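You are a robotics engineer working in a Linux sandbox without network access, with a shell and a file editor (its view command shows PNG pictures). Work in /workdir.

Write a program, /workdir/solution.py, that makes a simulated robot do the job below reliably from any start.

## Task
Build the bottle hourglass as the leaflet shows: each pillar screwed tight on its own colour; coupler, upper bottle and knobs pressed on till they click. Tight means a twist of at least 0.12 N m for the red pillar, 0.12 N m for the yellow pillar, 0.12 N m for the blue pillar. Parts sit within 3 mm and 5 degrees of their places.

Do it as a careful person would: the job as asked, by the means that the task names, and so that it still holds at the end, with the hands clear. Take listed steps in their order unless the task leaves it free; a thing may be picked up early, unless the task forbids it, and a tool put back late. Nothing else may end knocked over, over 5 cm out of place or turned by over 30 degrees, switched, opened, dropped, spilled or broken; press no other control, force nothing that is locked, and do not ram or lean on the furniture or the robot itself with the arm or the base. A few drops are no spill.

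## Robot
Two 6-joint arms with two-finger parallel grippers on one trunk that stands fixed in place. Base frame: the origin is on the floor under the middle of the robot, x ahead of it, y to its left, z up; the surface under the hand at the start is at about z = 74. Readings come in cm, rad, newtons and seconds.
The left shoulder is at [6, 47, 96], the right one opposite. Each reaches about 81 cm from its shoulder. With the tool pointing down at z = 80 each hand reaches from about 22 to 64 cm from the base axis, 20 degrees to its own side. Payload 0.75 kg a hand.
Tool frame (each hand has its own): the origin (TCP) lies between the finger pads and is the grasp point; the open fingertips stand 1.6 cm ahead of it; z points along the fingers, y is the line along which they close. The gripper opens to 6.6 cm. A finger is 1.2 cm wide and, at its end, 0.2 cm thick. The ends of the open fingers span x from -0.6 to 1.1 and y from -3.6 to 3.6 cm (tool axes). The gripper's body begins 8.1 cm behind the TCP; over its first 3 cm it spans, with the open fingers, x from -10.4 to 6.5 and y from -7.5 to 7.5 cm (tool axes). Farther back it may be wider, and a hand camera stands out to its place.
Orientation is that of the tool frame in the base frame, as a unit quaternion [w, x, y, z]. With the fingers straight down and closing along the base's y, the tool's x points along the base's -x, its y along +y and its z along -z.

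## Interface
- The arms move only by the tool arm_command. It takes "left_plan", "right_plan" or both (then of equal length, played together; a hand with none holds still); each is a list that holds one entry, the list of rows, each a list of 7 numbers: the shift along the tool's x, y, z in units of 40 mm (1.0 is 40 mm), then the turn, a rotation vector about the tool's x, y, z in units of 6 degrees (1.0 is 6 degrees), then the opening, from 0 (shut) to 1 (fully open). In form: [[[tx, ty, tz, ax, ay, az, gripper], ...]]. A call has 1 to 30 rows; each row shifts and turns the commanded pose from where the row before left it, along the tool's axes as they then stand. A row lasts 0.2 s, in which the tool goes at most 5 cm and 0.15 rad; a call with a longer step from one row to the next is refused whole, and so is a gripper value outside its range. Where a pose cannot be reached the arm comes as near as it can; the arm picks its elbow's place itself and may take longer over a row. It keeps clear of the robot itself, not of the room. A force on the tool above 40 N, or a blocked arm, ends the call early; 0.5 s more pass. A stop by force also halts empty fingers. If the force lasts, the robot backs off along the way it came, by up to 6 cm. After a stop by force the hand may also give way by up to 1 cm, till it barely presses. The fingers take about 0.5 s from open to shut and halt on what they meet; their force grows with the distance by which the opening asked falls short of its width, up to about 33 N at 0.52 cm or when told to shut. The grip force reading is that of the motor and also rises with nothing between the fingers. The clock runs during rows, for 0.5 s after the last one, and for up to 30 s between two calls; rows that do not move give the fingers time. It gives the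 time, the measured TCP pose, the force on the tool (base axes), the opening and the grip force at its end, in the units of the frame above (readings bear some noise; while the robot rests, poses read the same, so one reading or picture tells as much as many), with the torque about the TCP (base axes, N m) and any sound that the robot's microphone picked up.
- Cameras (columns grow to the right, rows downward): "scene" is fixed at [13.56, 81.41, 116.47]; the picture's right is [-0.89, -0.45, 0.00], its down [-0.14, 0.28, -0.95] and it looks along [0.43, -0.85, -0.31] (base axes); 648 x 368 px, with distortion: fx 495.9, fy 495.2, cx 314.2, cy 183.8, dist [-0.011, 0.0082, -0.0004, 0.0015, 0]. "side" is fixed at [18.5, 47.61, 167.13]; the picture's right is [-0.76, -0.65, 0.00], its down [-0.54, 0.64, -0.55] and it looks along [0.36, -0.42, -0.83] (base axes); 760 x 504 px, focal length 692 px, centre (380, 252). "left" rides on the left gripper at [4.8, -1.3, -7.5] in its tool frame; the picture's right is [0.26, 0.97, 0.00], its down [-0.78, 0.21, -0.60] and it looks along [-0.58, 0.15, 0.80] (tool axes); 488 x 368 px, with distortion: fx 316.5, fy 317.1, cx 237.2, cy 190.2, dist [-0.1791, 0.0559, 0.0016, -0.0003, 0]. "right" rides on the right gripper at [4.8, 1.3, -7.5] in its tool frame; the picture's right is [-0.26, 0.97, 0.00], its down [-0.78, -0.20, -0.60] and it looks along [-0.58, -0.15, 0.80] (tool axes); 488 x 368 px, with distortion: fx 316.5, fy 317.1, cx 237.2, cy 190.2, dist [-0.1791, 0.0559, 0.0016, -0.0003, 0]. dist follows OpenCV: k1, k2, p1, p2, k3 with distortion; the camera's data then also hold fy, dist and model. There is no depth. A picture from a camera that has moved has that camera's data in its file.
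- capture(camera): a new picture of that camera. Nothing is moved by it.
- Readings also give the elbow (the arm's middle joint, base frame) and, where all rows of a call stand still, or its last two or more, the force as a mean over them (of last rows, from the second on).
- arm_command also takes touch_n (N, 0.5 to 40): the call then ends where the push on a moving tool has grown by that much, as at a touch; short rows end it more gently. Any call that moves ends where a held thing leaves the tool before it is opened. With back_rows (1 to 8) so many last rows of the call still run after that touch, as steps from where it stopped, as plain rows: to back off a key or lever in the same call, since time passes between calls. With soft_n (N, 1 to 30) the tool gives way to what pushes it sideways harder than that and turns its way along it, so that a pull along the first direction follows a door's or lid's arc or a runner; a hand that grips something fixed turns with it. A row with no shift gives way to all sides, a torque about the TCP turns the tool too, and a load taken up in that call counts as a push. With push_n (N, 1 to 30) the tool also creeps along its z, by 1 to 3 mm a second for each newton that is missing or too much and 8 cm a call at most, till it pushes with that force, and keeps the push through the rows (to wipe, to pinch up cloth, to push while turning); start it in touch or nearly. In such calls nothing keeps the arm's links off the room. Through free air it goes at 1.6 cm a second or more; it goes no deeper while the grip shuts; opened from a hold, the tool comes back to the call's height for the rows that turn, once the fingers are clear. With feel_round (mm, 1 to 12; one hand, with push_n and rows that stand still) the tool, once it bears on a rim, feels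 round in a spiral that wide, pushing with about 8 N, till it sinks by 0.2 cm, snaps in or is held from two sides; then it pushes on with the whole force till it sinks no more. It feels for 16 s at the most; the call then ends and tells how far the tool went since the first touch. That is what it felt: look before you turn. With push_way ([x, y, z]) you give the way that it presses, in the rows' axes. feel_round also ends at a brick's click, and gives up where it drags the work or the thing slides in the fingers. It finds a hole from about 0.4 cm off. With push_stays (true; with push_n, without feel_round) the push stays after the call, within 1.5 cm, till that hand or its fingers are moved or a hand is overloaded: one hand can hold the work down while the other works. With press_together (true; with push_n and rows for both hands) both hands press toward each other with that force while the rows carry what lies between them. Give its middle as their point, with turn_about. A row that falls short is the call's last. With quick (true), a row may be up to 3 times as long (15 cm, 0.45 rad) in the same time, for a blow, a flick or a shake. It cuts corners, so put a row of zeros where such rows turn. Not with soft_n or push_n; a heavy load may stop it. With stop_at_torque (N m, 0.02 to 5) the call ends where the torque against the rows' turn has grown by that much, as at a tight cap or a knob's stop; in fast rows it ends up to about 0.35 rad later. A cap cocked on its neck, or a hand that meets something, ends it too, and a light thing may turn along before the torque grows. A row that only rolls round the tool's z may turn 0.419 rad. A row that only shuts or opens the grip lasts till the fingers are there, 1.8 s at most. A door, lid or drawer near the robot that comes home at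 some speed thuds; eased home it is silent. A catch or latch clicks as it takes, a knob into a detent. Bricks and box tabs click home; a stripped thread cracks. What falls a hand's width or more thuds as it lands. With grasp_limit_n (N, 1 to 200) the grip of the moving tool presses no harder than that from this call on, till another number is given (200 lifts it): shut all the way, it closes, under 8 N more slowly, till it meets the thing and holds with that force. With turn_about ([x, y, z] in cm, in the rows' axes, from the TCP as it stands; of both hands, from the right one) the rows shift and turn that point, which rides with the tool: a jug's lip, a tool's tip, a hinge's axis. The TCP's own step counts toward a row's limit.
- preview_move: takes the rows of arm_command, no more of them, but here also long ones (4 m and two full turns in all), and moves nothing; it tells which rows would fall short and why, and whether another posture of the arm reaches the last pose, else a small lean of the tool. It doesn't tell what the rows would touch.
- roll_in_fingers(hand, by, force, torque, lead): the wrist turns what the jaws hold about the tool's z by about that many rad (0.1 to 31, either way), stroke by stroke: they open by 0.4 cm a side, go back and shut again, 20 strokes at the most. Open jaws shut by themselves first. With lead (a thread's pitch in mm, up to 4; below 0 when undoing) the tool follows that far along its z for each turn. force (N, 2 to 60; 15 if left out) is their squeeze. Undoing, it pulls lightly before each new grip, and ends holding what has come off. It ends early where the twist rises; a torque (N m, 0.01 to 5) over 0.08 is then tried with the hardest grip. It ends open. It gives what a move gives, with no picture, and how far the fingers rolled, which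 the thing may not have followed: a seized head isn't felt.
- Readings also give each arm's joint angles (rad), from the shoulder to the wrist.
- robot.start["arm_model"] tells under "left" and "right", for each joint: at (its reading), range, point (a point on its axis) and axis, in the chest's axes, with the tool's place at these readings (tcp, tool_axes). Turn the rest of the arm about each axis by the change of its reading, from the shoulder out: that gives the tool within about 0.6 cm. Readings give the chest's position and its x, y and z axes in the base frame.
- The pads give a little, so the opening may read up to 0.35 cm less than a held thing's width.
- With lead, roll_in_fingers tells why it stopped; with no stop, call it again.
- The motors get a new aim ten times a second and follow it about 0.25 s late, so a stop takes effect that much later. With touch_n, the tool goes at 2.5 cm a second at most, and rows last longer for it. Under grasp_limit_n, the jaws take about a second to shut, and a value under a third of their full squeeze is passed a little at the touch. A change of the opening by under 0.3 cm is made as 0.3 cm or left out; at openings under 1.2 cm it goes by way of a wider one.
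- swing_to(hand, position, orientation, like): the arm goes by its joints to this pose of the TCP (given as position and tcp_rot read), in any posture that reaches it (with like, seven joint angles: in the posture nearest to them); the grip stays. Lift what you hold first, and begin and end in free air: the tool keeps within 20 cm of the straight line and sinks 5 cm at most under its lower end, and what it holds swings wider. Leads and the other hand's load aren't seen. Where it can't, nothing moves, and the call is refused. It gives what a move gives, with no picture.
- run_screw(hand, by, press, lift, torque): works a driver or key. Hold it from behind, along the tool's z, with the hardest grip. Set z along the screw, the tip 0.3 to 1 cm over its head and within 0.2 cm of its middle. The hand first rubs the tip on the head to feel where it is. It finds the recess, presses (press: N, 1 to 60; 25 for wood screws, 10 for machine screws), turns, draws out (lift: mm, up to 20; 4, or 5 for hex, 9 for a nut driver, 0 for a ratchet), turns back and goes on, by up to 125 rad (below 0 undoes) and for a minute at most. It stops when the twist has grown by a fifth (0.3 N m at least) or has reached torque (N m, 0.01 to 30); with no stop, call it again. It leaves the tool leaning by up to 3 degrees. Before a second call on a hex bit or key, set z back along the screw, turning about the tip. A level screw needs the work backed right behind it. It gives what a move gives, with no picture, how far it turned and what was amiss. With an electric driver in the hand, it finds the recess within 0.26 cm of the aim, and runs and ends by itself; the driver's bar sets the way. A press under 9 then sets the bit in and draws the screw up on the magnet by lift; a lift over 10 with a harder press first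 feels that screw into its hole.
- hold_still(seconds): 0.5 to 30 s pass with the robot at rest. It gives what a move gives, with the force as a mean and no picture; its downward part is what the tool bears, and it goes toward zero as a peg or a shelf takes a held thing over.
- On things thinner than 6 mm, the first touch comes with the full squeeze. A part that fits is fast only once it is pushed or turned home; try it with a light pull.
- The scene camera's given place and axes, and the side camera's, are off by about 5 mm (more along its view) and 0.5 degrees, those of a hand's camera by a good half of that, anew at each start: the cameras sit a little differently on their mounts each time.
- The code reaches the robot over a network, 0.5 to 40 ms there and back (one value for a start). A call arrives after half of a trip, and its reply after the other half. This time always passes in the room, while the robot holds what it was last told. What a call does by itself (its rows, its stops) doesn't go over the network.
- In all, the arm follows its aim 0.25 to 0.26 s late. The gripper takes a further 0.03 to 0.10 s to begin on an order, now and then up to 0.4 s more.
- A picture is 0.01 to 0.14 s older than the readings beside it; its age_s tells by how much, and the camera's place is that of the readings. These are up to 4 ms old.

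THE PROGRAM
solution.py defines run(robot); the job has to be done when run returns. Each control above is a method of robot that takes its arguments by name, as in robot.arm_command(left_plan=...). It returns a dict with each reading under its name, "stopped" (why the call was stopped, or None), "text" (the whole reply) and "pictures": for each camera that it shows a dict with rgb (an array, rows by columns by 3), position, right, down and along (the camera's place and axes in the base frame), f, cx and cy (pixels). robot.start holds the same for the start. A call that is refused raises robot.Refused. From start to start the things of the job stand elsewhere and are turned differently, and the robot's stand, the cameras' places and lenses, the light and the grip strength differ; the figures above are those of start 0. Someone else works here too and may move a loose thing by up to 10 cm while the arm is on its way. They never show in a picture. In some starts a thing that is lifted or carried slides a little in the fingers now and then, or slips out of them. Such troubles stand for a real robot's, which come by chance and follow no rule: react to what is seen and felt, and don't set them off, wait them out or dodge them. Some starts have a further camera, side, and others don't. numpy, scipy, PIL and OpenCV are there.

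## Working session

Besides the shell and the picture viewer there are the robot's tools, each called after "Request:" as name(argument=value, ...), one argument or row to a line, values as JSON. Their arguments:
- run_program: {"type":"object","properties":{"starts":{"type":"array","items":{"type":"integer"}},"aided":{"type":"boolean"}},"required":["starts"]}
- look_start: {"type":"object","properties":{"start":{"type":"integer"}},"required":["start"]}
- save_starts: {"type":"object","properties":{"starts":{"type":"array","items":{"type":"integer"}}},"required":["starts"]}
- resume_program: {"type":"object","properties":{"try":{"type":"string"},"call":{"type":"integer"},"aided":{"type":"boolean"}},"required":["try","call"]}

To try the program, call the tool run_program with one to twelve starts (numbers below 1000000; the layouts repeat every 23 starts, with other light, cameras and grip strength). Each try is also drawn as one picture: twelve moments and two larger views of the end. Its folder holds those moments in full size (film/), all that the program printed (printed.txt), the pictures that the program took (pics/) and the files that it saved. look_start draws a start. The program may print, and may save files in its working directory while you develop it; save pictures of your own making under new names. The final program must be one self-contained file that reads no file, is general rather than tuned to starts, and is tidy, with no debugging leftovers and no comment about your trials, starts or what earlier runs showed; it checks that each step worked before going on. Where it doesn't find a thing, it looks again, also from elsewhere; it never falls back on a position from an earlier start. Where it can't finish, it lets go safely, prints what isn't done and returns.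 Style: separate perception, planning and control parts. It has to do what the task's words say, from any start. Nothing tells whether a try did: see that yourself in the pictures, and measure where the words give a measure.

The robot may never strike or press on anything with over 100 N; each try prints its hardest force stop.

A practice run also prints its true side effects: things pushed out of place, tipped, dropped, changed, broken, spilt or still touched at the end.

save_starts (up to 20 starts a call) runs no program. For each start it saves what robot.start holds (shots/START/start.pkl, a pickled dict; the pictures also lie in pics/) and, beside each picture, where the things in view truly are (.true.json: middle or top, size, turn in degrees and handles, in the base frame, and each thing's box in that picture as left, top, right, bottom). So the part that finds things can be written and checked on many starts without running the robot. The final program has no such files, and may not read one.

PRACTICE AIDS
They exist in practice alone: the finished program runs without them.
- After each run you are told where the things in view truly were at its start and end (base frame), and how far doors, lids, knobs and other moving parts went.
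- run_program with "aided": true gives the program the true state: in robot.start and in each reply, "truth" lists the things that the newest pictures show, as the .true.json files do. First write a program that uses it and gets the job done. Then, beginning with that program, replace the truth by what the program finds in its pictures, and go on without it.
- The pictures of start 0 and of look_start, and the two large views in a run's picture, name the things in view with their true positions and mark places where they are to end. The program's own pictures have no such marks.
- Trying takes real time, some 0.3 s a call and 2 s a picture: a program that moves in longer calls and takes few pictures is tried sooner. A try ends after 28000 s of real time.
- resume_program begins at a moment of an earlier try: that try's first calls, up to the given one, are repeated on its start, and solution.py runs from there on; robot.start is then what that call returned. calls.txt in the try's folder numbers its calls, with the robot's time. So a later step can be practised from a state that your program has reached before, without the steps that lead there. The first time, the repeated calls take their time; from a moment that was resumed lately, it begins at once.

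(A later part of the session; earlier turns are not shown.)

```bash
cd /workdir; cat src/55_parts.py src/60_hand.py src/65_rig.py
```

```text
HOVER = 0.6
FINGERTIPS = np.array([0.35, 0, 1.5])
KNURL = 17 * UP


@dataclass(eq=False)
class Part(Body):
    """A part of the leaflet: its seat in the foot's frame, the side whose hand fits it, and how it does so.

    The part goes onto its base by `depth`, under a push of `force`; carried, it may tilt by `lean`.
    """

    seat: np.ndarray = None
    base: Body = None
    side: int = LEFT
    grips: list = None
    depth: float = 0.0
    force: float = 4.0
    clicks: bool = False
    lean: float = np.pi


def leaflet(foot):
    """The parts in the order in which they go on the foot."""
    parts = []

    def add(name, shape, height, base, side, holds, depth, spot=(0, 0), **push):
        parts.append(Part(name, shape, None, make_pose([*spot, height]), base, side, holds, depth, **push))
        return parts[-1]

    posts = list(zip(PILLAR_COLOURS, PILLAR_SPOTS))
    pillars = [add(f"{colour} pillar", PILLARS[colour], 1.75, foot, LEFT,
                   grips([0, 0, 10.3], (25, 15, 35, 45), 1.3, 3.4, 0.2), 0.45, spot) for colour, spot in posts]
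    cup = add("lower cup", LOWER_CUP, 1.35, foot, RIGHT,
              [grip for y in (2.45, -2.45) for grip in grips([0.15, y, 2.5], (29, 27, 32), 0.4, 1.3, 0.6)], 0.85)
    sand = add("sand bottle", SAND_BOTTLE, 2.64, cup, RIGHT, grips([0, 0, 8.1], (20, 10, 30), 1.7, 2.6, 0.3), 1.0,
               lean=0.5)
    coupler = add("coupler", COUPLER, 10.24, sand, RIGHT, grips([0, 0, 2.1], (27, 25, 30, 22), 2.6, 3.3, 0.9), 1.4,
                  force=26, clicks=True)
    empty = add("empty bottle", EMPTY_BOTTLE, 11.84, coupler, RIGHT,
                grips([0, 0, 7.9], (60, 50, 70, 40, 80), 4.2, 5.2, 0.6), 1.4, force=26, clicks=True)
    lid = add("upper cup", UPPER_CUP, 19.84, empty, RIGHT, grips([0, 0, 1.95], (60, 50, 70, 40, 80), 1.2, 2.6, 1.15), 1.0)
    yoke = add("yoke", YOKE, 21.34, lid, LEFT,
               [grip for azimuth in (0, np.pi) for grip in grips([2.9, 0, 0.5], (65, 55, 75, 45, 85), 2.1, 3.6, 1.0, azimuth)], 2.8)
    collars = [add(f"collar on the {colour} pillar", COLLAR, 22.34, pillar, LEFT,
                   grips([0, 0, 0.55], (60, 50, 70, 40, 80), 1.8, 3.2, 1.15), 1.8, spot)
               for (colour, spot), pillar in zip(posts, pillars)]
    for (colour, spot), pillar in zip(posts, pillars):
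        add(f"knob on the {colour} pillar", KNOB, 23.14, pillar, LEFT,
            grips([0, 0, 1.1], (55, 45, 65, 35, 75, 25, 15, 5), 2.0, 3.4, 0.7), 1.0, spot, force=26, clicks=True)
    return parts


@dataclass
class Transfer:
    """A grip with which a part can be both taken and seated, and the stance and opening for taking it."""

    merit: float
    grip: Grip
    stance: Stance
    opening: float


def gaps_of_frame(foot):
    """The level ways out between the pillars."""
    return [foot.pose[:3, :3] @ level((60 + 120 * k) * DEG) for k in range(3)]


def seating_stance(space, part, grip, foot):
    return best_stance(space, part.shape, foot.pose @ part.seat, grip, part.depth + HOVER, grip.opening, gaps_of_frame(foot))


def plan_transfer(space, part, foot):
    """The best way to take a part from where it lies to its seat, or None."""
    found = []
    for grip in part.grips:
        for opening in (min(max(grip.opening, grip.width + 1.9), 6.6), grip.opening):
            stance = best_stance(space, part.shape, part.pose, grip, 3.0 if part.shape.height > 12 else 2.0, opening)
            if stance is not None:
                seating = seating_stance(space, part, grip, foot)
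                if seating is not None:
                    merit = 0.5 * stance.merit + seating.merit - grip.drawback + 0.1 * (opening - grip.opening)
                    found.append(Transfer(merit, grip, stance, opening))
                if stance.merit > 0.5:
                    break
    return max(found, key=lambda transfer: transfer.merit, default=None)


def way_onto_foot(space, foot, radii, pitches):
    """The postures from shut fingertips just over the foot, at one of some radii, out into free air."""
    speck, best = tube(0.1, 0, 0.1, "wood"), (-np.inf, None)
    for rank, (radius, pitch) in enumerate(itertools.product(radii, pitches)):
        grip = grips([-radius, 0, 0.8 + FOOT.height], [pitch], 0, 0, FINGERTIPS[2])[0]
        stance = best[0] < 0.3 - 0.05 * rank and best_stance(space, speck, foot.pose, grip, 0, 0, gaps_of_frame(foot))
        if stance and stance.merit - 0.05 * rank > best[0]:
            best = stance.merit - 0.05 * rank, stance.loaded
    if best[1] is None:
        raise NoWay(f"the {space.arm.name} hand cannot reach the foot")
    return best[1]


def way_to_knurl(space, pillar):
    """The postures from upright fingers at both sides of a pillar's knurl out into free air."""
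    knurl = transform(pillar.pose, KNURL)
    inward = unit((space.arm.shoulder - knurl) * [1, 1, 0])
    q = space.arm.nearest_posture(make_pose(knurl, leaning(heading(-inward), np.pi / 2)), np.zeros(6))
    way = [] if q is None else space.way_out(q, Load(3.6), 0, [unit(inward + rise * UP) for rise in (0, 0.6, 1.5)])[1]
    if not way:
        raise NoWay(f"the {pillar.name} is out of reach from above")
    return way


def onto(pose, target, shape):
    """The least motion that takes a shape from a pose to one that looks the same as the target."""
    rotation = aligning(pose[:3, 2], target[:3, 2])
    if isinstance(shape, Plate):
        twist = heading((target[:3, :3].T @ rotation @ pose[:3, :3])[:, 0])
        rotation = turn(-target[:3, 2] * wrapped(twist, 2 * np.pi / shape.symmetry)) @ rotation
    middle = transform(pose, shape.middle)
    return make_pose(transform(target, shape.middle) - rotation @ middle, rotation)


def watching_postures(space, points, occluders, load):
    """Two postures from which a camera sees some points well, from different sides."""
    views, target = [], points.mean(0)
    for swerve, elevation in itertools.product(range(-60, 61, 20), (15, 30, 45)):
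        q = nearest_view(space, target, 12, swerve, elevation, 0, load)
        if q is not None:
            eye = (space.arm.true_pose(q) @ space.arm.true_mount())[:3, 3]
            seen = 1 - hidden(points, eye, occluders, 0.2).mean()
            views.append(((seen + 0.05) ** 2 / np.linalg.norm(eye - target) * np.cos(elevation * DEG), heading(eye - target), q))
    pair = max(itertools.combinations(views, 2), default=views,
               key=lambda ab: ab[0][0] * ab[1][0] * (abs(np.sin(ab[0][1] - ab[1][1])) + 0.05))
    return [q for _, _, q in sorted(pair, key=lambda view: view[0])]


def foot_path(foot, things, shoulder):
    """Where to slide the foot's middle, step by step, so that a hand can stand upright over each pillar."""
    cells = np.stack(np.meshgrid(np.arange(27, 64, 0.5), np.arange(-20, 20, 0.5), indexing="ij"), axis=-1)
    points = np.vstack([transform(body.pose, body.shape.points)[:, :2] for body in things if body is not foot])
    room = KDTree(points).query(cells)[0] - FOOT.radius
    pillars = transform(foot.pose, at_height(PILLAR_SPOTS, 0))[:, :2] - foot.pose[:2, 3]
    reach = np.linalg.norm(cells[..., None, :] + pillars - shoulder[:2], axis=-1).max(-1)
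    costs = 0.3 * (np.maximum(reach - 53, 0) ** 2 + np.maximum(4 - room, 0) ** 2 + np.maximum(32 - cells[..., 0], 0) ** 2
                   + 0.2 * np.maximum(cells[..., 1] - 4, 0) ** 2)
    tolls, ends = 0.01 + 0.003 * np.maximum(4 - room, 0) ** 3, costs
    for _ in range(150):
        costs = np.minimum(ends, tolls + np.minimum(minimum_filter(costs, footprint=[[0, 1, 0], [1, 0, 1], [0, 1, 0]]),
                                                    minimum_filter(costs, 3) + 0.4 * tolls))
    path = [np.unravel_index(np.linalg.norm(cells - foot.pose[:2, 3], axis=-1).argmin(), costs.shape)]
    while costs[path[-1]] < ends[path[-1]]:
        around = itertools.product(*[range(max(k - 1, 0), min(k + 2, n)) for k, n in zip(path[-1], costs.shape)])
        path.append(min(around, key=lambda cell: costs[cell]))
    return uniform_filter1d(np.array([cells[cell] for cell in path]), 7, axis=0, mode="nearest")


# ======================================================================================
# Control
# ======================================================================================

class Setback(Exception):
    """A move did not go as planned; the step that made it may be tried again."""


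class NoWay(Setback):
    """A move was not begun, since no free way was found for it."""


class JointPlay:
    """How the soft joints trail their aims: they sag, and friction holds them within a band."""

    STIFFNESS = np.array([50, 265, 227, 15, 45, 10.4])
    # Per joint, in mrad: a constant, the sag per N m, the friction and its rise per N m.
    TYPICAL = np.array([[0, 0, 4.8, 0], [0, 2.92, 2.8, 1.37], [0, 2.5, 5, 1],
                        [0, 25, 2.4, 4], [1, 7, 2.5, 2], [0, 0, 4.3, 0]]) / 1000
    SPREAD = np.array([[1, 1, 2, 1], [2, 0.3, 2, 0.3], [2, 0.4, 2.5, 0.4],
                       [1, 15, 1, 4], [2, 3, 1, 2], [1, 1, 1.5, 1]]) / 1000
    NOISE = np.array([2.5, 2.5, 2.5, 8, 4, 8]) / 1000

    def __init__(self, arm):
        self.arm = arm
        self.terms = self.TYPICAL.copy()
        self.covariance = np.array([np.diag(row ** 2) for row in self.SPREAD])
        self.bias = np.zeros(6)

    def band(self, q):
        """The middle and the half width of the band in which reading minus aim comes to rest."""
        torques = self.arm.gravity_torques(q)
        constant, sag, friction, rise = self.terms.T
        return constant + sag * torques + self.bias, np.maximum(friction + rise * np.abs(torques), 0.001)

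    def aim_for(self, q, way, force=(0, 0, 0)):
        """The aim that brings the joints to q, moving this way, with the hand exerting a force."""
        middle, half = self.band(q)
        return q - middle + way * half + self.arm.jacobian(q)[:3].T @ force / 100 / self.STIFFNESS

    def learn(self, q, aim, way, clean, trust=0.8):
        """Takes in the end of a free move; clean marks the joints that had a good run-up."""
        torques = self.arm.gravity_torques(q)
        for j in np.flatnonzero(clean):
            features = np.array([1, torques[j], -way[j], -way[j] * abs(torques[j])])
            spread = self.covariance[j] @ features
            gain = spread / (features @ spread + self.NOISE[j] ** 2)
            surprise = q[j] - aim[j] - features @ self.terms[j]
            if abs(surprise) < 5 * self.NOISE[j]:
                self.terms[j] += gain * surprise
                self.covariance[j] -= np.outer(gain, spread)
        middle, half = self.band(q)
        lag = q - aim - middle
        self.bias += trust * (lag - np.where(way != 0, -way * half, np.clip(lag, -half, half)))
        self.bias = np.clip(self.bias, -8 * self.NOISE, 8 * self.NOISE)


class Hand:
    """Moves one hand to true poses, making up for its arm's sag and friction."""

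    FULL_OPENING = 6.6
    RUN_UP = np.array([10, 12, 12, 14, 14, 14]) / 1000

    def __init__(self, robot, name, start):
        self.robot, self.name = robot, name
        self.arm = ArmModel(name, start)
        self.play = JointPlay(self.arm)
        self.opening = self.FULL_OPENING
        self.way = np.zeros(6)
        self.other = self.held = self.hold = None
        self.gripped, self.way_out, self.heard = 0.0, [], ""
        self.take_readings(start)
        self.aim = self.play.aim_for(self.q, self.way)
        self.goal = self.q

    @property
    def pose(self):
        return self.arm.true_pose(self.q)

    @property
    def load(self):
        if self.held is None:
            return Load(self.opening)
        return Load(self.width, self.held.shape, self.hold, max(tilt_of(self.held.pose), self.held.lean) + 0.1)

    def bodies(self):
        return self.arm.bodies(self.q, self.width)

    def take_readings(self, reply):
        """The position reading is finer than the joint readings and is used to sharpen them."""
        q = np.delete(np.array(reply[self.name + "_joint angles"], float), 2)
        jacobian = self.arm.jacobian(q)[:3]
        miss = np.array(reply[self.name + "_position"]) - self.arm.read_pose(q)[:3, 3]
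        self.q = q + jacobian.T @ np.linalg.solve(jacobian @ jacobian.T + 30 * np.eye(3), miss)
        self.width = reply[self.name + "_grip_width"]
        self.force = np.array(reply[self.name + "_wrist_force"])
        self.twist = reply[self.name + "_wrist_torque"][2]
        self.reply = reply
        if self.held is not None:
            self.held.pose = self.pose @ self.hold

    def call(self, control, **arguments):
        try:
            self.take_readings(control(**arguments))
        except self.robot.Refused as refusal:
            raise Setback(f"the {self.name} arm refused a move: {refusal}") from refusal
        self.other.take_readings(self.reply)
        self.heard += self.reply["text"]
        if self.reply["stopped"]:
            for hand in (self, self.other):
                hand.aim = hand.goal = hand.q
        for hand in (self, self.other):
            if hand.held is not None and hand.width < max(hand.gripped - 0.6, 0.4 * hand.gripped):
                lost, hand.held = hand.held, None
                raise Setback(f"the {lost.name} slipped out of the fingers")
        if self.reply["stopped"]:
            raise Setback(f"the {self.name} arm was {self.reply['stopped']}")

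    def play_aims(self, aims, **options):
        """Sends joint aims as rows, one each."""
        for first in range(0, len(aims), 30):
            rows = []
            for aim in aims[first:first + 30]:
                step = inverse(self.arm.read_pose(self.aim)) @ self.arm.read_pose(aim)
                rows.append([*step[:3, 3] / 4, *turn_vector(step[:3, :3]) / (6 * DEG),
                             self.opening / self.FULL_OPENING])
                self.aim = aim
            self.call(self.robot.arm_command, **{self.name + "_plan": [np.array(rows).tolist()]}, **options)

    def swing_aim(self, aim):
        pose = self.arm.read_pose(aim)
        self.call(self.robot.swing_to, hand=self.name, position=pose[:3, 3].tolist(),
                  orientation=np.roll(Rotation.from_matrix(pose[:3, :3]).as_quat(), 1).tolist(),
                  like=np.insert(aim, 2, 0).tolist())
        self.aim = aim

    def swing(self, q):
        """Goes to a posture by the joints, in free air."""
        travel = q - self.q
        self.way = np.sign(travel)
        self.play.bias *= 0.3
        self.swing_aim(self.play.aim_for(q, self.way))
        self.goal = q
        if np.abs(self.q - q)[[0, 1, 2, 4]].max() > 0.12:
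            raise Setback(f"the {self.name} arm did not reach its posture")
        self.play.learn(self.q, self.aim, self.way, np.abs(travel) > 0.05)

    def follow(self, postures, pace=2.5, force=None):
        """Goes through postures at a pace in cm a row; a move without force teaches the model of the play."""
        aims, last, run = [self.aim], self.q, np.zeros(6)
        for q in postures:
            way = np.where(np.abs(q - last) > 0.001, np.sign(q - last), self.way)
            run = np.where(way == self.way, run, 0) + np.abs(q - last)
            self.way, last = way, q
            aims.append(self.play.aim_for(q, way, np.zeros(3) if force is None else force))
        self.play_aims(self.paced(aims, pace))
        self.goal = postures[-1]
        if force is None:
            self.play.learn(self.q, self.aim, self.way * (run > 0.004), run > 0.012)

    def paced(self, aims, pace):
        """Spreads a chain of aims over rows that keep to the pace."""
        poses = [self.arm.read_pose(aim) for aim in aims]
        steps = [difference(b, a) for a, b in zip(poses, poses[1:])]
        rows = [max(np.linalg.norm(s[:3]) / pace, np.linalg.norm(s[3:]) / 0.11,
                    np.abs(b - a).max() / 0.2, 0.01) for s, a, b in zip(steps, aims, aims[1:])]
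        times = np.r_[0, np.cumsum(rows)]
        ticks = np.linspace(0, times[-1], int(np.ceil(times[-1])) + 1)[1:]
        return list(np.array([np.interp(ticks, times, column) for column in np.transpose(aims)]).T)

    def move(self, *poses, **options):
        """Goes along straight lines through poses."""
        postures = self.arm.line(self.goal, poses)
        if postures is None:
            raise Setback(f"the {self.name} arm cannot follow the line")
        self.follow(postures, **options)

    def poses_at(self, postures, motion=np.eye(4)):
        return [motion @ self.arm.true_pose(q) for q in postures]

    def go_in(self, way_out, motion=np.eye(4)):
        """Enters a tight spot backwards along the postures of a way out, which has moved by a motion."""
        self.way_out = self.poses_at(way_out, motion)
        self.move(*self.way_out[::-1], pace=1.0)

    def withdraw(self):
        """Leaves a tight spot by the way that was laid down for it."""
        poses, self.way_out = self.way_out, []
        if poses:
            nearest = np.argmin([np.linalg.norm(pose[:3, 3] - self.pose[:3, 3]) for pose in poses])
            offset = self.pose @ inverse(poses[nearest])
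            self.goal = self.q
            self.move(*[offset @ pose for pose in poses[min(nearest + 1, len(poses) - 1):]], pace=1.0)

    def step(self, point, target, force=None):
        """Brings a point that rides with the hand to a place close by.

        The orientation that is asked stays the same, since the robot takes turns only coarsely.
        """
        start, spot = self.q, transform(self.pose, point)
        if np.linalg.norm(target - spot) > 3:
            raise Setback(f"the {self.name} hand is far from where it should be")
        jacobian = self.arm.jacobian(start)
        follows = np.linalg.inv(jacobian)[:, :3]
        moves = jacobian[:3] + np.cross(jacobian[3:].T, spot - self.pose[:3, 3]).T
        middle, half = self.play.band(start)
        if force is not None:
            middle = middle - jacobian[:3].T @ force / 100 / self.play.STIFFNESS

        def travel(shift):
            centre = self.aim + follows @ shift + middle - start
            return np.clip(0, centre - half, centre + half)

        shift = np.zeros(3)
        for _ in range(150):
            shift += 0.4 * (target - spot - moves @ travel(shift))
        expected = travel(shift)
        aim = self.arm.nearest_reading(shifted(self.arm.read_pose(self.aim), shift), self.aim)
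        self.play_aims(self.paced([self.aim, aim], 0.5))
        moved = self.q - start
        self.way = np.where(np.abs(moved) > 0.0015, np.sign(moved), self.way)
        self.goal = self.q
        if force is None:
            running = np.sign(moved) * (np.abs(moved) > 0.0015) * (moved * expected >= 0)
            self.play.learn(self.q, self.aim, running, np.zeros(6, bool), trust=0.55)

    def home_in(self, point, target, tolerance=0.04, tries=5):
        """Steps till the point is at the place; the height counts half."""
        for _ in range(tries):
            if np.linalg.norm((transform(self.pose, point) - target) * [1, 1, 0.5]) < tolerance:
                return
            self.step(point, target)

    def roll(self, angles):
        """Turns the wrist about the fingers' direction, by one angle a row."""
        self.play_aims([self.aim - np.r_[np.zeros(5), self.arm.side * angle] for angle in np.cumsum(angles)])
        self.goal = np.r_[self.goal[:5], self.q[5]]

    def roll_to(self, angle):
        """Turns the wrist to an angle from its middle."""
        way = angle + self.arm.side * self.aim[5]
        count = int(abs(way) / 0.4) + 1
        self.roll(np.full(count, way / count))

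    def grip(self, opening, limit=200):
        self.opening = float(np.clip(opening, 0, self.FULL_OPENING))
        self.play_aims([self.aim] * (3 if limit > 100 else 5), grasp_limit_n=limit)

    def shoot(self):
        data = self.robot.capture(camera=self.name)["pictures"][self.name]
        fingers = [body for body in self.bodies() if body.name == "finger"]
        return Picture(data, self.arm, self.q, fingers + self.other.bodies())


class Rig:
    """Both hands, and what is known of the things round them. The frame is the foot with all that is on it."""

    UNSEEN = Body("all that may stand on the table", box((18, 100), (-80, 80), (0, 99)), np.eye(4))

    def __init__(self, robot):
        self.left, self.right = self.hands = [Hand(robot, name, robot.start) for name in ("left", "right")]
        self.left.other, self.right.other = self.right, self.left
        self.calibration = Calibration([hand.arm for hand in self.hands])
        self.foot = Body("foot", FOOT)
        self.parts = leaflet(self.foot)
        self.frame, self.trays, self.unseen = [self.foot], [], [self.UNSEEN]

    @property
    def things(self):
        return [body for body in [self.foot, *self.trays, *self.parts] if body.pose is not None]

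    def hand_for(self, part):
        return self.left if part.side == LEFT else self.right

    def space(self, hand, without=(), alone=False):
        things = [body for body in self.things if body is not hand.held and body not in without]
        return Space(hand.arm, ROOM + self.unseen + things + ([] if alone else hand.other.bodies()))

    def travel(self, hand, q, beyond=(), first=True):
        """Swings a hand through free air to a posture.

        If it has the first right, the other one makes way, also for the postures beyond.
        """
        if first and Space(hand.arm, hand.other.bodies()).gaps([q, *beyond], hand.load, False).min() < Space.FAR:
            self.park(hand.other)
        route = self.space(hand).route(hand.goal, q, hand.load)
        if route is None and first:
            self.park(hand.other)
            route = self.space(hand).route(hand.goal, q, hand.load)
        if route is None:
            raise NoWay(f"there is no free way for the {hand.name} hand")
        for posture in route:
            hand.swing(posture)

    def park(self, hand):
        spot = np.array([30, 33 * hand.arm.side, 108])
        q = hand.arm.nearest_posture(make_pose(spot, leaning(heading(spot - hand.arm.shoulder), 70 * DEG)), np.zeros(6))
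        hand.withdraw()
        if np.abs(q - hand.goal).max() > 0.1:
            self.travel(hand, q, first=False)

    def view(self, hand, target, distance, swerve=0, elevation=60, roll=0):
        """A picture of a place, or None if the hand cannot take it so."""
        q = nearest_view(self.space(hand, alone=True), np.array(target, float), distance, swerve, elevation, roll, hand.load)
        if q is None:
            return None
        try:
            self.travel(hand, q)
        except NoWay:
            return None
        return hand.shoot()

    def move_frame(self, foot_pose):
        motion = foot_pose @ np.linalg.inv(self.foot.pose)
        for body in self.frame:
            body.pose = motion @ body.pose
```

```bash
cd /workdir; cat src/70_looking.py src/75_steps.py
```

```text
HIGH_VIEWS = ((0, 55, 0), (30, 50, 40), (0, 65, 90), (20, 70, 150), (0, 40, 0), (-30, 50, -40), (0, 65, -90))
LOW_VIEWS = ((0, 45, 0), (40, 35, 20), (-30, 35, -20), (0, 55, 90), (10, 70, -140), (0, 70, 150))
CLOSE_VIEWS = ((25, 45, 0), (-25, 45, 0), (0, 60, 0), (0, 35, 0), (0, 75, 150), (50, 35, 0), (-50, 35, 0))
ROUND_VIEWS = ((55, 35, 0), (-55, 35, 0), (0, 80, 150))
OWN_CAMERA = np.array([0.01] * 3 + [0.02 * DEG] * 3)


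def calibrate(rig, hand, views, distance, moved=False):
    """Looks at the foot from several sides, which tells where it is and how the arm errs; gives the sightings' count."""
    foot, calibration, count = rig.foot, rig.calibration, 0
    for view in views:
        picture = rig.view(hand, [50, -4, 76] if foot.pose is None else foot.middle, distance, *view)
        pose = None if picture is None else find_foot(picture, [])
        if pose is None:
            continue
        if foot.pose is None:
            foot.pose = pose
        if not calibration.places or moved or np.linalg.norm((pose - calibration.foot_pose)[:3, 3]) > 4:
            calibration.new_place(pose)
            moved = False
        rig.move_frame(pose)
        count += calibration.add(picture, [foot], rig.frame)
        rig.move_frame(calibration.foot_pose)
    return count


def find_frame(rig, hand):
    """Looks for the frame till it is seen, farther and farther from where it last stood."""
    if calibrate(rig, hand, HIGH_VIEWS[:2], 24, moved=True):
        return
    for target in itertools.product((50, 34, 62), (0, -18, 18), [TABLE]):
        picture = rig.view(hand, target, 30)
        pose = None if picture is None else find_foot(picture, [])
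        if pose is not None:
            rig.foot.pose = pose if rig.foot.pose is None else rig.foot.pose
            rig.move_frame(pose)
            if calibrate(rig, hand, HIGH_VIEWS[:2], 24, moved=True):
                return
    raise Setback("the foot is not to be seen")


def overview(rig, hand, area, swerve=0):
    """Pictures that cover an area of the table."""
    ticks = [np.linspace(low + 7, high - 7, int((high - low) / 17) + 1) for low, high in area]
    pictures = []
    for k, x in enumerate(ticks[0]):
        for y in ticks[1][::1 - 2 * (k % 2)]:
            reach = np.hypot(x - hand.arm.shoulder[0], y - hand.arm.shoulder[1])
            pictures.append(rig.view(hand, [x, y, 75], 28, swerve, np.clip(112 - reach, 42, 75) - abs(swerve) / 3))
    return [picture for picture in pictures if picture is not None]


def survey(rig, hand):
    """Finds the tray and the parts on a hand's side."""
    side = hand.arm.side
    area, tray = [(31, 71), sorted((2 * side, 50 * side))], []
    missing = [part for part in rig.parts if part.side == side]
    for swerve in (0, 25, -25):
        pictures = overview(rig, hand, area, swerve)
        if not tray:
            tray = find_tray(pictures, side, rig.things)
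            rig.trays += tray
        find_parts(pictures, missing, area, rig.things)
        missing = [part for part in missing if part.pose is None]
        if tray and not missing:
            break


def look_closely(rig, hand, part):
    """Whether a loose part is where it was thought to be; if so, its pose is now known closely."""
    def take(views, count):
        shots = (rig.view(hand, part.middle, 11 + 0.7 * part.shape.height, *view) for view in views)
        return list(itertools.islice(filter(None, shots), count))

    pictures = take(CLOSE_VIEWS, 2)
    found = len(pictures) > 0 and examine(pictures, part, rig.things) > 0.45
    if found and part.shape is KNOB and tilt_of(part.pose) > 0.1:
        found = examine(pictures + take(ROUND_VIEWS, 3), part, rig.things) > 0.45
    return found


def search(rig, hand, part):
    """Finds a loose part: where it was last seen, round that place, or anywhere."""
    areas = [[(24, 72), sorted((-6 * part.side, 50 * part.side))], [(24, 72), (-26, 26)]]
    if part.pose is not None:
        if look_closely(rig, hand, part):
            return
        areas.insert(0, [(middle - 16, middle + 16) for middle in part.middle[:2]])
    for area, swerve in zip(areas + areas, [0] * len(areas) + [25] * len(areas)):
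        part.pose = None
        rig.unseen = [Body("the lost part", box((18, 100), (-80, 80), (0, TRAY_FLOOR + part.shape.height)), np.eye(4))]
        try:
            pictures = overview(rig, hand, area, swerve)
        finally:
            rig.unseen = []
        find_parts(pictures, [part], area, rig.things)
        if part.pose is not None and look_closely(rig, hand, part):
            return
    part.pose = None
    raise Setback(f"the {part.name} is not to be seen")


def sight_part(rig, hand, part):
    """Finds a loose part just ahead of the fingers; gives the motion by which it is off."""
    before, guess = part.pose, Guess([part], np.array([0.4, 0.4, 0.12, 0.01, 0.01, 0.02]))
    picture = hand.shoot()
    for reach in (28, 2):
        Fit([picture], [guess], rig.things, OWN_CAMERA).run(reach)
    if share_found(guess) < 0.35:
        raise Setback(f"the {part.name} is no longer where it was")
    return part.pose @ inverse(before)


def sight_frame(rig, hand, watched=(), loose=()):
    """Measures the frame, loose parts on it and what the hand holds, all as they lie to that hand.

    `watched` are pictures by the other hand. It gives the guesses, the frame's first.
    """
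    pictures = [hand.shoot(), *watched]
    cameras = np.array([OWN_CAMERA] + [1.5 * Fit.CAMERA_SPREAD] * len(watched))
    rig.move_frame(make_pose([*rig.foot.pose[:2, 3], TABLE], about_z(heading(rig.foot.pose[:, 0]))))
    guesses = [Guess(list(rig.frame), np.array([0.35, 0.35, 0.1, 0.003, 0.003, 0.03]))]
    held = []
    if hand.held is not None:
        spread = [0.2, 0.05, 0.2, 0.02, 0.06, 0.02] if hand.held.shape is not KNOB else [0.2, 0.05, 0.2, 0.1, 0.1, 0.1]
        held = [Guess([hand.held], np.array(spread), hand.pose[:3, 3], hand.pose[:3, :3])]
    for reach in (28, 2):
        Fit(pictures, guesses + held, rig.things, cameras).run(reach)
    if loose:
        guesses[0].bodies = [body for body in rig.frame if body not in loose]
        guesses += [Guess([body], np.array([0.15, 0.15, 0.3, 0.02, 0.02, 0.02])) for body in loose]
        Fit(pictures, guesses + held, rig.things, cameras).run(12)
    if held:
        hand.hold = inverse(hand.pose) @ hand.held.pose
    return guesses + held


def watch(rig, hand, postures):
    """Pictures by the other hand, from those of the postures that it can reach while this one keeps still."""
    pictures = []
    for q in postures:
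        try:
            rig.travel(hand.other, q, first=False)
        except NoWay:
            continue
        pictures.append(hand.other.shoot())
    return pictures


def plan_watching(rig, hand, points):
    """Where the other hand can watch points from without standing in this one's way out."""
    far = hand.arm.nearest_posture(hand.way_out[-1], hand.q) if hand.way_out else None
    room = rig.space(hand.other).bodies + ([] if far is None else hand.arm.bodies(far, hand.FULL_OPENING))
    occluders = hand.bodies() + opaque([body for body in rig.things if body is not hand.held])
    return watching_postures(Space(hand.other.arm, room), points, occluders, hand.other.load)


# ======================================================================================
# The steps of the leaflet
# ======================================================================================

# Readings of the wrist, N m; up to 0.1 of them is its own friction.
SEATED_TWIST, TIGHT_TWIST = 0.17, 0.23


def slide_foot(rig):
    """Slides the foot by its middle hole to where the hands can work over it."""
    for _ in range(6):
        path = foot_path(rig.foot, rig.things, rig.left.arm.shoulder)
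        if np.linalg.norm(path[-1] - rig.foot.pose[:2, 3]) < 1.5:
            return
        hand = min(rig.hands, key=lambda hand: np.linalg.norm(hand.arm.shoulder - rig.foot.middle))
        try:
            way = way_onto_foot(rig.space(hand, alone=True), rig.foot, [0], (74, 68, 62, 56, 50))
            hand.grip(0)
            rig.travel(hand, way[-1], way)
            before = rig.foot.pose
            if share_found(sight_frame(rig, hand)[0]) < 0.4:
                raise Setback("the foot is no longer where it was")
            hand.go_in(way, rig.foot.pose @ inverse(before))
            sight_frame(rig, hand)
            hole = transform(rig.foot.pose, UP * FOOT.height)
            hand.home_in(FINGERTIPS, hole + 0.4 * UP, 0.08)
            hand.step(FINGERTIPS, hole - 0.5 * UP, -4 * UP)
            start = hand.pose
            say('hole', transform(start, FINGERTIPS) - hole)
            if transform(start, FINGERTIPS)[2] > hole[2] - 0.2:
                raise Setback("the fingertips missed the hole in the foot")
            swivels = [about_z(heading([*spot, 0] - hand.arm.shoulder) - heading(hole - hand.arm.shoulder)) for spot in path]
            poses = [shifted(turned_about(start, hole, swivel), [*spot - hole[:2], 0]) for spot, swivel in zip(path, swivels)]
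            hand.way_out = [poses[-1], shifted(poses[-1], 4 * UP)]
            hand.move(*poses[3:], poses[-1], pace=0.6, force=5 * unit([*path[-1] - path[0], 0]) - 4 * UP)
            say('slid', transform(hand.pose, FINGERTIPS) - [*path[-1], hole[2]])
            hand.follow([hand.q])
            rig.move_frame(shifted(rig.foot.pose, (transform(hand.pose, FINGERTIPS) - hole) * [1, 1, 0]))
        except Setback as setback:
            print("Sliding the foot:", setback)
        hand.withdraw()
        hand.grip(hand.FULL_OPENING)
        find_frame(rig, hand)


def pick(rig, hand, part):
    """Finds a loose part, takes it and lifts it into free air."""
    search(rig, hand, part)
    transfer = plan_transfer(rig.space(hand, [part], alone=True), part, rig.foot)
    if transfer is None:
        raise NoWay(f"the {part.name} cannot be taken as it lies")
    stance, grip = transfer.stance, transfer.grip
    hand.grip(transfer.opening)
    rig.travel(hand, stance.empty[-1], stance.empty + stance.loaded)
    motion = sight_part(rig, hand, part)
    hand.go_in(stance.empty, motion)
    motion = sight_part(rig, hand, part) @ motion
    hand.home_in(np.zeros(3), hand.poses_at([stance.q], motion)[0][:3, 3], 0.08, 3)
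    hand.grip(0)
    if not max(grip.width - 0.5, 0.3 * grip.width) < hand.width < grip.width + 0.6:
        hand.grip(transfer.opening)
        raise Setback(f"the fingers missed the {part.name}")
    hand.held, hand.hold, hand.gripped = part, inverse(grip.pose), hand.width
    hand.way_out = hand.poses_at(stance.loaded, motion)
    hand.withdraw()


def target_of(rig, part):
    """The part's seat, over its base as that truly stands."""
    seat = rig.foot.pose @ part.seat
    if part.base is rig.foot or part.shape is YOKE:
        return seat
    return part.base.pose @ inverse(part.base.seat) @ part.seat


def bring(rig, hand, part):
    """Carries the held part to just over its seat; gives the stance there."""
    for look in range(2):
        grip = Grip(inverse(hand.hold), hand.width, part.grips[0].opening)
        stance = seating_stance(rig.space(hand, alone=True), part, grip, rig.foot)
        if stance is None:
            raise NoWay(f"the {part.name} cannot be seated as it is held")
        if look == 0 or np.abs(stance.loaded[-1] - hand.goal).max() > 0.15:
            rig.travel(hand, stance.loaded[-1], stance.loaded + stance.empty)
        if look == 0:
            sight_frame(rig, hand)
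    hand.way_out = hand.poses_at(stance.loaded)
    over = hand.way_out[0][2, 3] + part.depth + HOVER - 0.1
    hand.move(*[pose for pose in hand.way_out[::-1] if pose[2, 3] > over], pace=0.8)
    return stance


def line_up(rig, hand, part, postures):
    """Measures the held part against its seat and turns it true, hovering."""
    for _ in range(3):
        guesses = sight_frame(rig, hand, watch(rig, hand, postures), [part.base] * (part.base is not rig.foot))
        postures.reverse()
        if min(share_found(guesses[0]), share_found(guesses[-1])) < 0.3:
            raise Setback(f"the {part.name} is not seen over its seat")
        motion = onto(part.pose, shifted(target_of(rig, part), (part.depth + HOVER) * UP), part.shape)
        angle = np.linalg.norm(turn_vector(motion[:3, :3]))
        if angle > 0.012:
            hand.move(motion @ hand.pose, pace=0.5)
        if angle < 0.06:
            return


def enter(rig, hand, part):
    """Lowers the held part till it has begun to go on, trying all round where it rests on a rim."""
    mouth, entry = hand.hold[:3, 3], target_of(rig, part)[:3, 3] + part.depth * UP
    for offset in at_height(np.vstack([np.zeros((2, 2)), circle(0.08, 5)]), 0):
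        hand.home_in(mouth, entry + offset + 0.2 * UP, 0.03)
        hand.step(mouth, entry + offset - 0.45 * UP, -2 * UP)
        say('enter', offset, transform(hand.pose, mouth) - entry)
        if transform(hand.pose, mouth)[2] < entry[2] - 0.2:
            return
    raise Setback(f"the {part.name} does not go onto its seat")


def press_home(rig, hand, part):
    """Pushes the held part down to its seat, harder and harder up to its force."""
    seat = target_of(rig, part)
    home = shifted(hand.pose, (seat[2, 3] - part.pose[2, 3]) * UP)
    hand.heard = ""
    for force in np.linspace(2, part.force, int(part.force / 5) + 2):
        hand.move(home, pace=0.5, force=-force * UP)
        say('press', force, part.pose[:3, 3] - seat[:3, 3], hand.force, hand.width, 'click' in hand.heard)
        if "click" in hand.heard:
            break
    hand.goal = hand.q
    hand.follow([hand.q], pace=0.8, force=-UP)


def mount(rig, part):
    """Takes a part to its seat, presses it home, lets go and checks that it sits."""
    hand = rig.hand_for(part)
    if hand.held is not part:
        pick(rig, hand, part)
    stance = bring(rig, hand, part)
    rim = transform(part.pose, part.shape.points[part.shape.points[:, 2] < 1.1])
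    postures = plan_watching(rig, hand, np.vstack([rim, rim - 0.4 * UP]))
    line_up(rig, hand, part, postures)
    enter(rig, hand, part)
    press_home(rig, hand, part)
    hand.held = None
    hand.grip(part.grips[0].opening)
    hand.way_out = hand.poses_at(stance.empty)
    hand.withdraw()
    rig.frame.append(part)
    guesses = sight_frame(rig, hand, watch(rig, hand, postures[:1]), [part])
    say('seated', part.name, share_found(guesses[1]), difference(onto(rig.foot.pose @ part.seat, part.pose, part.shape) @ rig.foot.pose @ part.seat, rig.foot.pose @ part.seat).round(3))


def twist_stroke(hand, knurl, chunks, limit):
    """Takes the knurl anew and turns it clockwise, chunk by chunk, up to a twist; gives the greatest twist felt.

    The chunks are short, since a knurl that slips for long rolls out of the pads.
    """
    hand.home_in(np.zeros(3), knurl, 0.15, 2)
    hand.grip(0, 22)
    width, peak = hand.width, 0.0
    if abs(width - 2.05) > 0.35:
        raise Setback("the fingers missed the knurl")
    for chunk in chunks:
        hand.roll(chunk)
        peak = max(peak, hand.twist)
        say('twist', hand.twist, hand.width, hand.pose[:3, 3] - knurl, round(hand.aim[5] - hand.q[5], 4))
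        if peak > limit or hand.width < width - 0.15:
            break
    hand.grip(3.6)
    return peak


def screw_in(hand, knurl):
    """Turns a pillar till it comes up hard, then slowly on till it is tight; tells whether it is."""
    for _ in range(7):
        hand.roll_to(-2.8)
        if twist_stroke(hand, knurl, [(0.4, 0.2, 0.1)] * 8, SEATED_TWIST) > SEATED_TWIST:
            hand.roll_to(-0.4)
            if twist_stroke(hand, knurl, [(0.08, 0.07)] * 5, TIGHT_TWIST + 0.05) > TIGHT_TWIST:
                return True
    return False


def tighten(rig, pillar):
    """Screws a pillar in from above, stroke by stroke, while the other hand holds the foot down."""
    hand, holder = rig.left, rig.right
    way = way_to_knurl(rig.space(hand, alone=True), pillar)
    swept = [body for roll in np.linspace(-2.8, 2.8, 8) for body in hand.arm.bodies(way[0] + np.eye(6)[5] * roll, 3.6)]
    room = Space(holder.arm, rig.space(holder, alone=True).bodies + swept + hand.arm.bodies(way[-1], 3.6))
    descent = way_onto_foot(room, rig.foot, (2.5, 4, 5), (30, 36, 27))
    holder.grip(0)
    rig.travel(holder, descent[-1], descent)
    holder.go_in(descent)
    holder.move(shifted(holder.pose, -0.8 * UP), pace=0.5, force=-14 * UP)
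    say('holder', holder.force, transform(inverse(rig.foot.pose) @ holder.pose, FINGERTIPS))
    hand.grip(3.6)
    rig.travel(hand, way[-1], first=False)
    hand.go_in(way, sight_part(rig, hand, pillar))
    sight_part(rig, hand, pillar)
    tight = screw_in(hand, transform(pillar.pose, KNURL))
    hand.roll_to(0)
    hand.withdraw()
    holder.withdraw()
    holder.grip(holder.FULL_OPENING)
    rig.park(holder)
    if not tight:
        raise Setback(f"the {pillar.name} does not get tight")
    pillar.seat = shifted(pillar.seat, -0.3 * UP)
    pillar.pose = rig.foot.pose @ pillar.seat


def look_round(rig):
    for hand in rig.hands:
        if hand.pose[2, 3] < 106:
            hand.move(shifted(hand.pose, (107 - hand.pose[2, 3]) * UP))
    for hand in rig.hands:
        rig.park(hand.other)
        if calibrate(rig, hand, HIGH_VIEWS, 24) < 3:
            find_frame(rig, hand)
            calibrate(rig, hand, HIGH_VIEWS, 24)
    for hand in rig.hands:
        survey(rig, hand)
    rig.unseen = []
```

```bash
cd /workdir; cat go.sh go2.sh exp/dev.py exp/g1.py exp/tail.py exp/lib.py; ls tools exp
```

```text
#!/bin/bash
cd /workdir; cat src/[0-8]* exp/dev.py exp/g1.py exp/tail.py > solution.py; echo "UNTIL='$1'" >> solution.py; python -c "import solution"
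#!/bin/bash
cd /workdir; cat src/[0-8]* exp/dev.py $1 exp/tail.py > solution.py; python -c "import solution"


import pickle,io,os,traceback,time
np.set_printoptions(precision=2,suppress=True,linewidth=200)
class DEV: rig=None;robot=None;f=None;npic=0;names=None
def _names():
    if DEV.names is None:
        N={}
        for k,v in list(globals().items()):
            if isinstance(v,(Lathe,Plate,Convex)): N['S:'+k]=v
        for k,v in PILLARS.items(): N['P:'+k]=v
        for k,sd in (('FRAME_TRAY',1),('BOTTLE_TRAY',-1)):
            for i,b in enumerate(TRAY_FITTINGS[sd]): N['T:%s%d'%(k,i)]=b.shape
        for k,v in list(globals().items()):
            if isinstance(v,type) and v.__module__==Hand.__module__: N['C:'+k]=v
        N['U']=Rig.UNSEEN;DEV.names=N
    return DEV.names
class _P(pickle.Pickler):
    def persistent_id(s,o):
        if o is DEV.robot and o is not None: return 'robot'
        if isinstance(o,Gripper): return 'G:%d'%o.side
        return s.ids.get(id(o))
class _U(pickle.Unpickler):
    def persistent_load(s,k):
        if k=='robot': return DEV.robot
        if k[:2]=='G:': return Gripper(int(k[2:]))
        return _names()[k]
def dumps(o):
    b=io.BytesIO();p=_P(b);p.ids={id(v):k for k,v in _names().items()};p.dump(o);return b.getvalue()
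def loads(b): return _U(io.BytesIO(b)).load()
def note(**e):
    if DEV.f is None: DEV.f=open('log.pkl','wb')
    pickle.dump(e,DEV.f);DEV.f.flush()
def say(*a): note(kind='say',text=' '.join(str(x) for x in a),t=DEV.rig.left.reply['t'] if DEV.rig else 0)
_call=Hand.call
def _logged(self,control,**a):
    try: _call(self,control,**a)
    except Setback as e: say('SETBACK',e);raise
    finally:
        self.reply={k:v for k,v in self.reply.items() if k not in('pictures','truth','arm_model')};self.other.reply=self.reply
        note(kind='swing' if 'position' in a else 'rows',h=self.name,q=self.q,qc=self.q if 'position' in a else self.aim,goal=self.goal,pose=self.pose,r=self.reply)
Hand.call=_logged
_shoot=Hand.shoot
def _shot(self):
    cap=self.robot.capture;got={}
    class Spy:
        Refused=self.robot.Refused
        def capture(s,**a): got.update(cap(**a));return got
    r,self.robot=self.robot,Spy()
    try: P=_shoot(self)
    finally: self.robot=r
    P.index=DEV.npic;P.truth=DEV.truth=got.get('truth');d=got['pictures'][self.name]
    for h in DEV.rig.hands: h.reply={k:v for k,v in h.reply.items() if k not in('pictures','truth','arm_model')}
    note(kind='pic',index=DEV.npic,h=self.name,t=self.reply['t'],pic={k:v for k,v in d.items() if k!='rgb'},truth=got.get('truth'),rig=dumps(DEV.rig));DEV.npic+=1
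    return P
Hand.shoot=_shot
_init=Rig.__init__
def _rinit(self,robot):
    DEV.robot=robot;_init(self,robot);DEV.rig=self
Rig.__init__=_rinit
def checkpoint(tag,obj=None): note(kind='state',tag=tag,t=DEV.rig.left.reply['t'],rig=dumps(DEV.rig),obj=dumps(obj))
def read_log(run):
    f=open(f'/workdir/runs/{run}/log.pkl','rb');o=[]
    while True:
        try: o.append(pickle.load(f))
        except EOFError: return o
def restore(robot,run):
    DEV.robot=robot;e=[e for e in read_log(run) if 'rig' in e and e['t']<=robot.start['t']+0.01][-1]
    rig=DEV.rig=loads(e['rig'])
    for h in rig.hands: h.take_readings(robot.start)
    print('restored',e['kind'],e.get('tag'),e['t'],robot.start['t']);return rig
def tr(truth,name,near=None):
    c=[t for t in truth or [] if name in t['name']]
    if near is not None: c.sort(key=lambda t:np.linalg.norm(np.array(t['centre'])-near))
    return c and (np.array(c[0]['centre']),c[0]['tilt'],c[0]['yaw'])
def true_bodies(truth,M):
    B=[]
    for t in truth:
        n=t['name'];c=np.array(t['centre'],float);R=about_z((t["yaw"]-90*(3<t["tilt"]<177))*DEG)@about_y(t["tilt"]*DEG)
        sh=PILLARS[n.split()[0]] if 'pillar' in n else {'hourglass foot':FOOT,'brass collar':COLLAR,'three-armed yoke':YOKE,'cork cup':LOWER_CUP if t['tilt']<90 else UPPER_CUP,'sand-filled mini bottle':SAND_BOTTLE,'ball knob':KNOB,'neck coupler':COUPLER,'empty mini bottle':EMPTY_BOTTLE}[n]
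        if sh is UPPER_CUP: R=R@about_y(np.pi)
        if sh in(FOOT,YOKE): R=R@about_z(np.pi/2)
        if sh is YOKE: c=c-1.3*R[:,0]
        b=Body(n,sh,M@make_pose(c-R[:,2]*sh.height/2,R));b.tilted=R[2,2]<0.99;B.append(b)
    return B
def truth0(s):
    import glob,json
    o={}
    for f in glob.glob(f'/workdir/shots/{s}/pics/*.true.json'):
        for t in json.load(open(f))['things']: o[t['name'],tuple(t['centre'])]=t
    return list(o.values())
def alignment(rig,start):
    f=tr(truth0(start%23),'foot');p=rig.calibration.places[0];d=wrapped(p[2]-(f[2]+90)*DEG)
    return make_pose([*p[:2],0],about_z(0.5*d))@make_pose([-f[0][0],-f[0][1],0])
def guarded(f):
    def run(robot):
        try: f(robot)
        except Exception as e:
            tb=traceback.format_exc();say('EXC',tb[-900:].replace('\n',' / '));print(tb[-300:])
        say('cpu',time.process_time());checkpoint('end')
    return run
def restore_at(robot,run):
    rig=restore(robot,run)
    for e in read_log(run):
        if 'r' in e and e['r']['t']<=robot.start['t']+0.05: h=getattr(rig,e['h']);h.aim,h.goal=e['qc'],e['goal']
    return rig
def report(rig,tag):
    t=DEV.robot.capture(camera='scene').get('truth') or [];note(kind='capture')
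    f=tr(t,'foot');say('TRUTH',tag,f,[(x['name'][:8],(np.array(x['centre'])-f[0]).round(2).tolist(),x['tilt'])+(x['yaw']-f[2],)*('pillar' in x['name']) for x in t if f and np.linalg.norm(np.array(x['centre'])[:2]-f[0][:2])<8 and 'foot' not in x['name']])
def resume(robot):
    import glob
    DEV.robot=robot;C=[]
    for d in sorted(glob.glob('/workdir/runs/*'))[::-1]:
        if not os.path.exists(d+'/log.pkl') or int(os.path.basename(d)[:3])<28: continue
        try: L=read_log(os.path.basename(d))
        except Exception: continue
        for e in L:
            if e['kind']=='state' and abs(e['t']-robot.start['t'])<2.5 and e['tag']!='end':
                rig=loads(e['rig']);C.append((max(np.abs(np.delete(robot.start[h.name+'_joint angles'],2)-h.q).max() for h in rig.hands),len(C),d,e['tag'],rig))
        if C and min(C)[0]<0.004: break
    miss,_,d,tag,rig=min(C);DEV.rig=rig;print('resumed',d,tag,round(miss,4));assert miss<0.05
    for h in rig.hands: h.take_readings(robot.start)
    for old,new in zip(rig.parts,leaflet(rig.foot)):
        for k in ('grips','depth','force','clicks','lean')+('seat',)*(old not in rig.frame): setattr(old,k,getattr(new,k))
    return rig,tag
def run(robot):
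    rig,tag=resume(robot) if robot.start['t']>5 else (Rig(robot),'start')
    def cal():
        for k,h in enumerate(rig.hands): say('cal',calibrate(rig,h,LOW_VIEWS,16))
        say(np.array(rig.calibration.surprises).round(0))
    S=[('start',None),('surveyed',lambda:(look_round(rig),say('missing',[p.name for p in rig.parts if p.pose is None]))),('slid',lambda:(slide_foot(rig),say('foot',rig.foot.pose[:2,3]))),('calibrated',cal)]
    for p in rig.parts:
        S+=[('picked '+p.name,lambda p=p:pick(rig,rig.hand_for(p),p)),('mounted '+p.name,lambda p=p:(mount(rig,p),report(rig,p.name)))]
        if 'pillar'==p.name.split()[1 if ' ' in p.name else 0]: S+=[('tight '+p.name,lambda p=p:(tighten(rig,p),report(rig,p.name)))]
    for name,f in S[[n for n,_ in S].index(tag)+1:]:
        f();checkpoint(name)
        if name==globals().get('UNTIL'): break
run=guarded(run)
import glob,pickle,sys,json,os,time
for _f in sorted(glob.glob('/workdir/src/[0-8]*.py'))+['/workdir/exp/dev.py']: exec(compile(open(_f).read(),_f,'exec'))
sys.path.insert(0,'/workdir/tools'); from mont import mont
def load_start(s): return pickle.load(open(f'/workdir/shots/{s}/start.pkl','rb'))
def proj(pic,Pc):
    x=Pc[...,0]/Pc[...,2];y=Pc[...,1]/Pc[...,2];k1,k2,p1,p2,_=pic.get('dist',np.zeros(5));r=x*x+y*y;f=1+k1*r+k2*r*r
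    return np.stack([pic['f']*(x*f+2*p1*x*y+p2*(r+2*x*x))+pic['cx'],pic.get('fy',pic['f'])*(y*f+p1*(r+2*y*y)+2*p2*x*y)+pic['cy']],-1)
def plane(P,o,ex,ey,xr,yr,ppc,step=1,gamma=0.65):
    xs=np.arange(xr[0],xr[1],1/ppc);ys=np.arange(yr[1],yr[0],-1/ppc);uv=P.project(o+xs[None,:,None]*ex+ys[:,None,None]*ey).astype(np.float32)
    im=cv2.remap(np.ascontiguousarray(P.raw[...,::-1]),uv[...,0],uv[...,1],cv2.INTER_CUBIC);im=(255*(im/255.)**gamma).astype(np.uint8);ov=im.copy()
    for x in np.arange(np.ceil(xr[0]/step)*step,xr[1],step):
        u=int(round((x-xr[0])*ppc));cv2.line(ov,(u,0),(u,2000),(255,255,0),1);cv2.putText(im,'%g'%x,(u+2,12),0,0.35,(0,0,255),1)
    for y in np.arange(np.ceil(yr[0]/step)*step,yr[1],step):
        u=int(round((yr[1]-y)*ppc));cv2.line(ov,(0,u),(2000,u),(255,255,0),1);cv2.putText(im,'%g'%y,(2,u-2),0,0.35,(0,0,255),1)
    return cv2.addWeighted(im,0.8,ov,0.2,0)
exec(open('/workdir/exp/errs.py').read())
def arms(s):
    st=load_start(s);A={h:ArmModel(h,st) for h in('left','right')}
    for h in A: A[h].errors=np.array(KNOWN[s][h])
    return A
def mkpic(data,arm,q,rb=()):
    P=Picture(data,arm,q,list(rb));P.raw=data['rgb'];return P
def pic004(name,A):
    p=json.load(open(f'/workdir/runs/004_start0/pics/{name}.json'));p['rgb']=cv2.imread(f'/workdir/runs/004_start0/pics/{name}.png')[...,::-1].copy()
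    a=A[name.split('_')[1]];C=camera_pose(p);q=min(a.readings_for(C@inverse(a.mount)),key=lambda q:abs(q[3])+0.3*abs(q[5]))
    return mkpic(p,a,q)
def draw(P,bodies,scale=2,others=None,flip=True,crop=None,step=4.0,gamma=0.8):
    im=cv2.resize((255*(np.clip(P.raw,0,255)/255.)**gamma).astype(np.uint8)[...,::-1],None,fx=scale,fy=scale,interpolation=cv2.INTER_CUBIC)
    for b in bodies:
        if isinstance(b.shape,Convex): continue
        e=P.edges(b,bodies if others is None else others,step)
        for u in P.project(e.points): cv2.circle(im,tuple(np.round(((u+0.5)*scale-0.5)*8).astype(int).tolist()),int(3+1.5*scale),(0,255,0),-1,cv2.LINE_AA,3)
    if crop is not None:
        c=np.round(P.project(crop[0])*scale).astype(int);h=int(crop[1]*scale*P.focal[0]/np.linalg.norm(crop[0]-P.camera[:3,3]))
        im=cv2.getRectSubPix(im,(2*h,2*h),tuple(c.astype(float)))
        if len(crop)>2: im=cv2.resize(im,(crop[2],crop[2]),interpolation=cv2.INTER_AREA)
    return np.ascontiguousarray(im[::-1,::-1]) if flip and P.camera[2,1]>0 else im
def log(run): return pickle.load(open(f'/workdir/runs/{run}/log.pkl','rb'))
class Run:
    def __init__(s,name):
        s.name=name=os.path.basename(glob.glob('/workdir/runs/'+name)[-1]);s.log=read_log(name);s.pics=[e for e in s.log if e['kind']=='pic'];s.start=int(name.split('start')[1])
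        s.files=[f for f in sorted(glob.glob(f'/workdir/runs/{name}/pics/*.png'),key=lambda f:int(os.path.basename(f).split('_')[0])) if not os.path.basename(f).startswith('000_') and 'scene' not in f and 'side' not in f][-len(s.pics):]
    def rig(s,i): return loads(s.pics[i]['rig'])
    def state(s,tag): return loads([e for e in s.log if e['kind']=='state' and e['tag']==tag][-1]['rig'])
    def pic(s,i,errors_of=None):
        e=s.pics[i];rig=s.rig(i);h=getattr(rig,e['h'])
        if errors_of:
            for a,b in zip(rig.hands,errors_of.hands): a.arm.errors=b.arm.errors
        P=mkpic(dict(e['pic'],rgb=cv2.imread(s.files[i])[...,::-1].copy()),h.arm,h.q,[b for b in h.bodies() if b.name=='finger']+h.other.bodies());P.rig=rig;P.truth=e['truth'];P.index=i;return P
    def says(s):
        for e in s.log:
            if e['kind']=='say': print('%6.1f'%e['t'],e['text'])
def truth0(s):
    o={}
    for f in glob.glob(f'/workdir/shots/{s}/pics/*.true.json'):
        for t in json.load(open(f))['things']: o[t['name'],tuple(t['centre'])]=t
    return list(o.values())
def align(R,rig=None):
    """true base -> calibrated frame, from the foot at start"""
    rig=rig or R.state('end');f=tr(truth0(R.start%23),'foot');p=rig.calibration.places[0]
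    d=wrapped(p[2]-(f[2]+90)*DEG)
    y=np.mean([-h.arm.side*h.arm.errors[0]+h.arm.errors[11] for h in rig.hands])
    return make_pose([*p[:2],0],about_z(0.5*d))@make_pose([-f[0][0],-f[0][1],0])
SURVEYS=['024_start0','024_start8']+['025_start%d'%s for s in (26,28,37,39,40,19,21,1,2,11)]
def call_of(run,t):
    import re
    L=[l for l in open(f'/workdir/runs/{run}/calls.txt')]
    return L
def limiting(space,q,load):
    g=[(float(Space(space.arm,[b]).gaps([q],load,False)[0]),b.name) for b in space.bodies]+[(float(Space(space.arm,ROOM[1:]).gaps([q],load)[0]),'table')]
    g=min(g);return '%s %.1f'%(g[1][:10],g[0])
exp:
a10.py
a11.py
a12.py
a13.py
a14.py
a15.py
a16.py
a17.py
a4.py
a5.py
a6.py
a7.py
a8.py
a9.py
b1.py
b2.py
b3.py
b4.py
b5.py
b6.py
b7.py
base.py
c1.py
c2.py
c3.py
c4.py
c5.py
c6.py
c7.py
c8.py
c9.py
cal.pkl
cal.py
cal2.py
cal3.py
colours.pkl
d1.py
d2.py
d3.py
d4.py
dev.py
e1.py
e10.py
e11.py
e12.py
e13.py
e14.py
e15.py
e2.py
e3.py
e4.py
e5.py
e6.py
e7.py
e8.py
e9.py
errs.py
f1.py
f2.py
g1.py
grid.py
hand0.py
lib.py
t1.py
t2.py
tail.py

tools:
calls.py
crop.py
mont.py
says.py
show.py
sight.py
```

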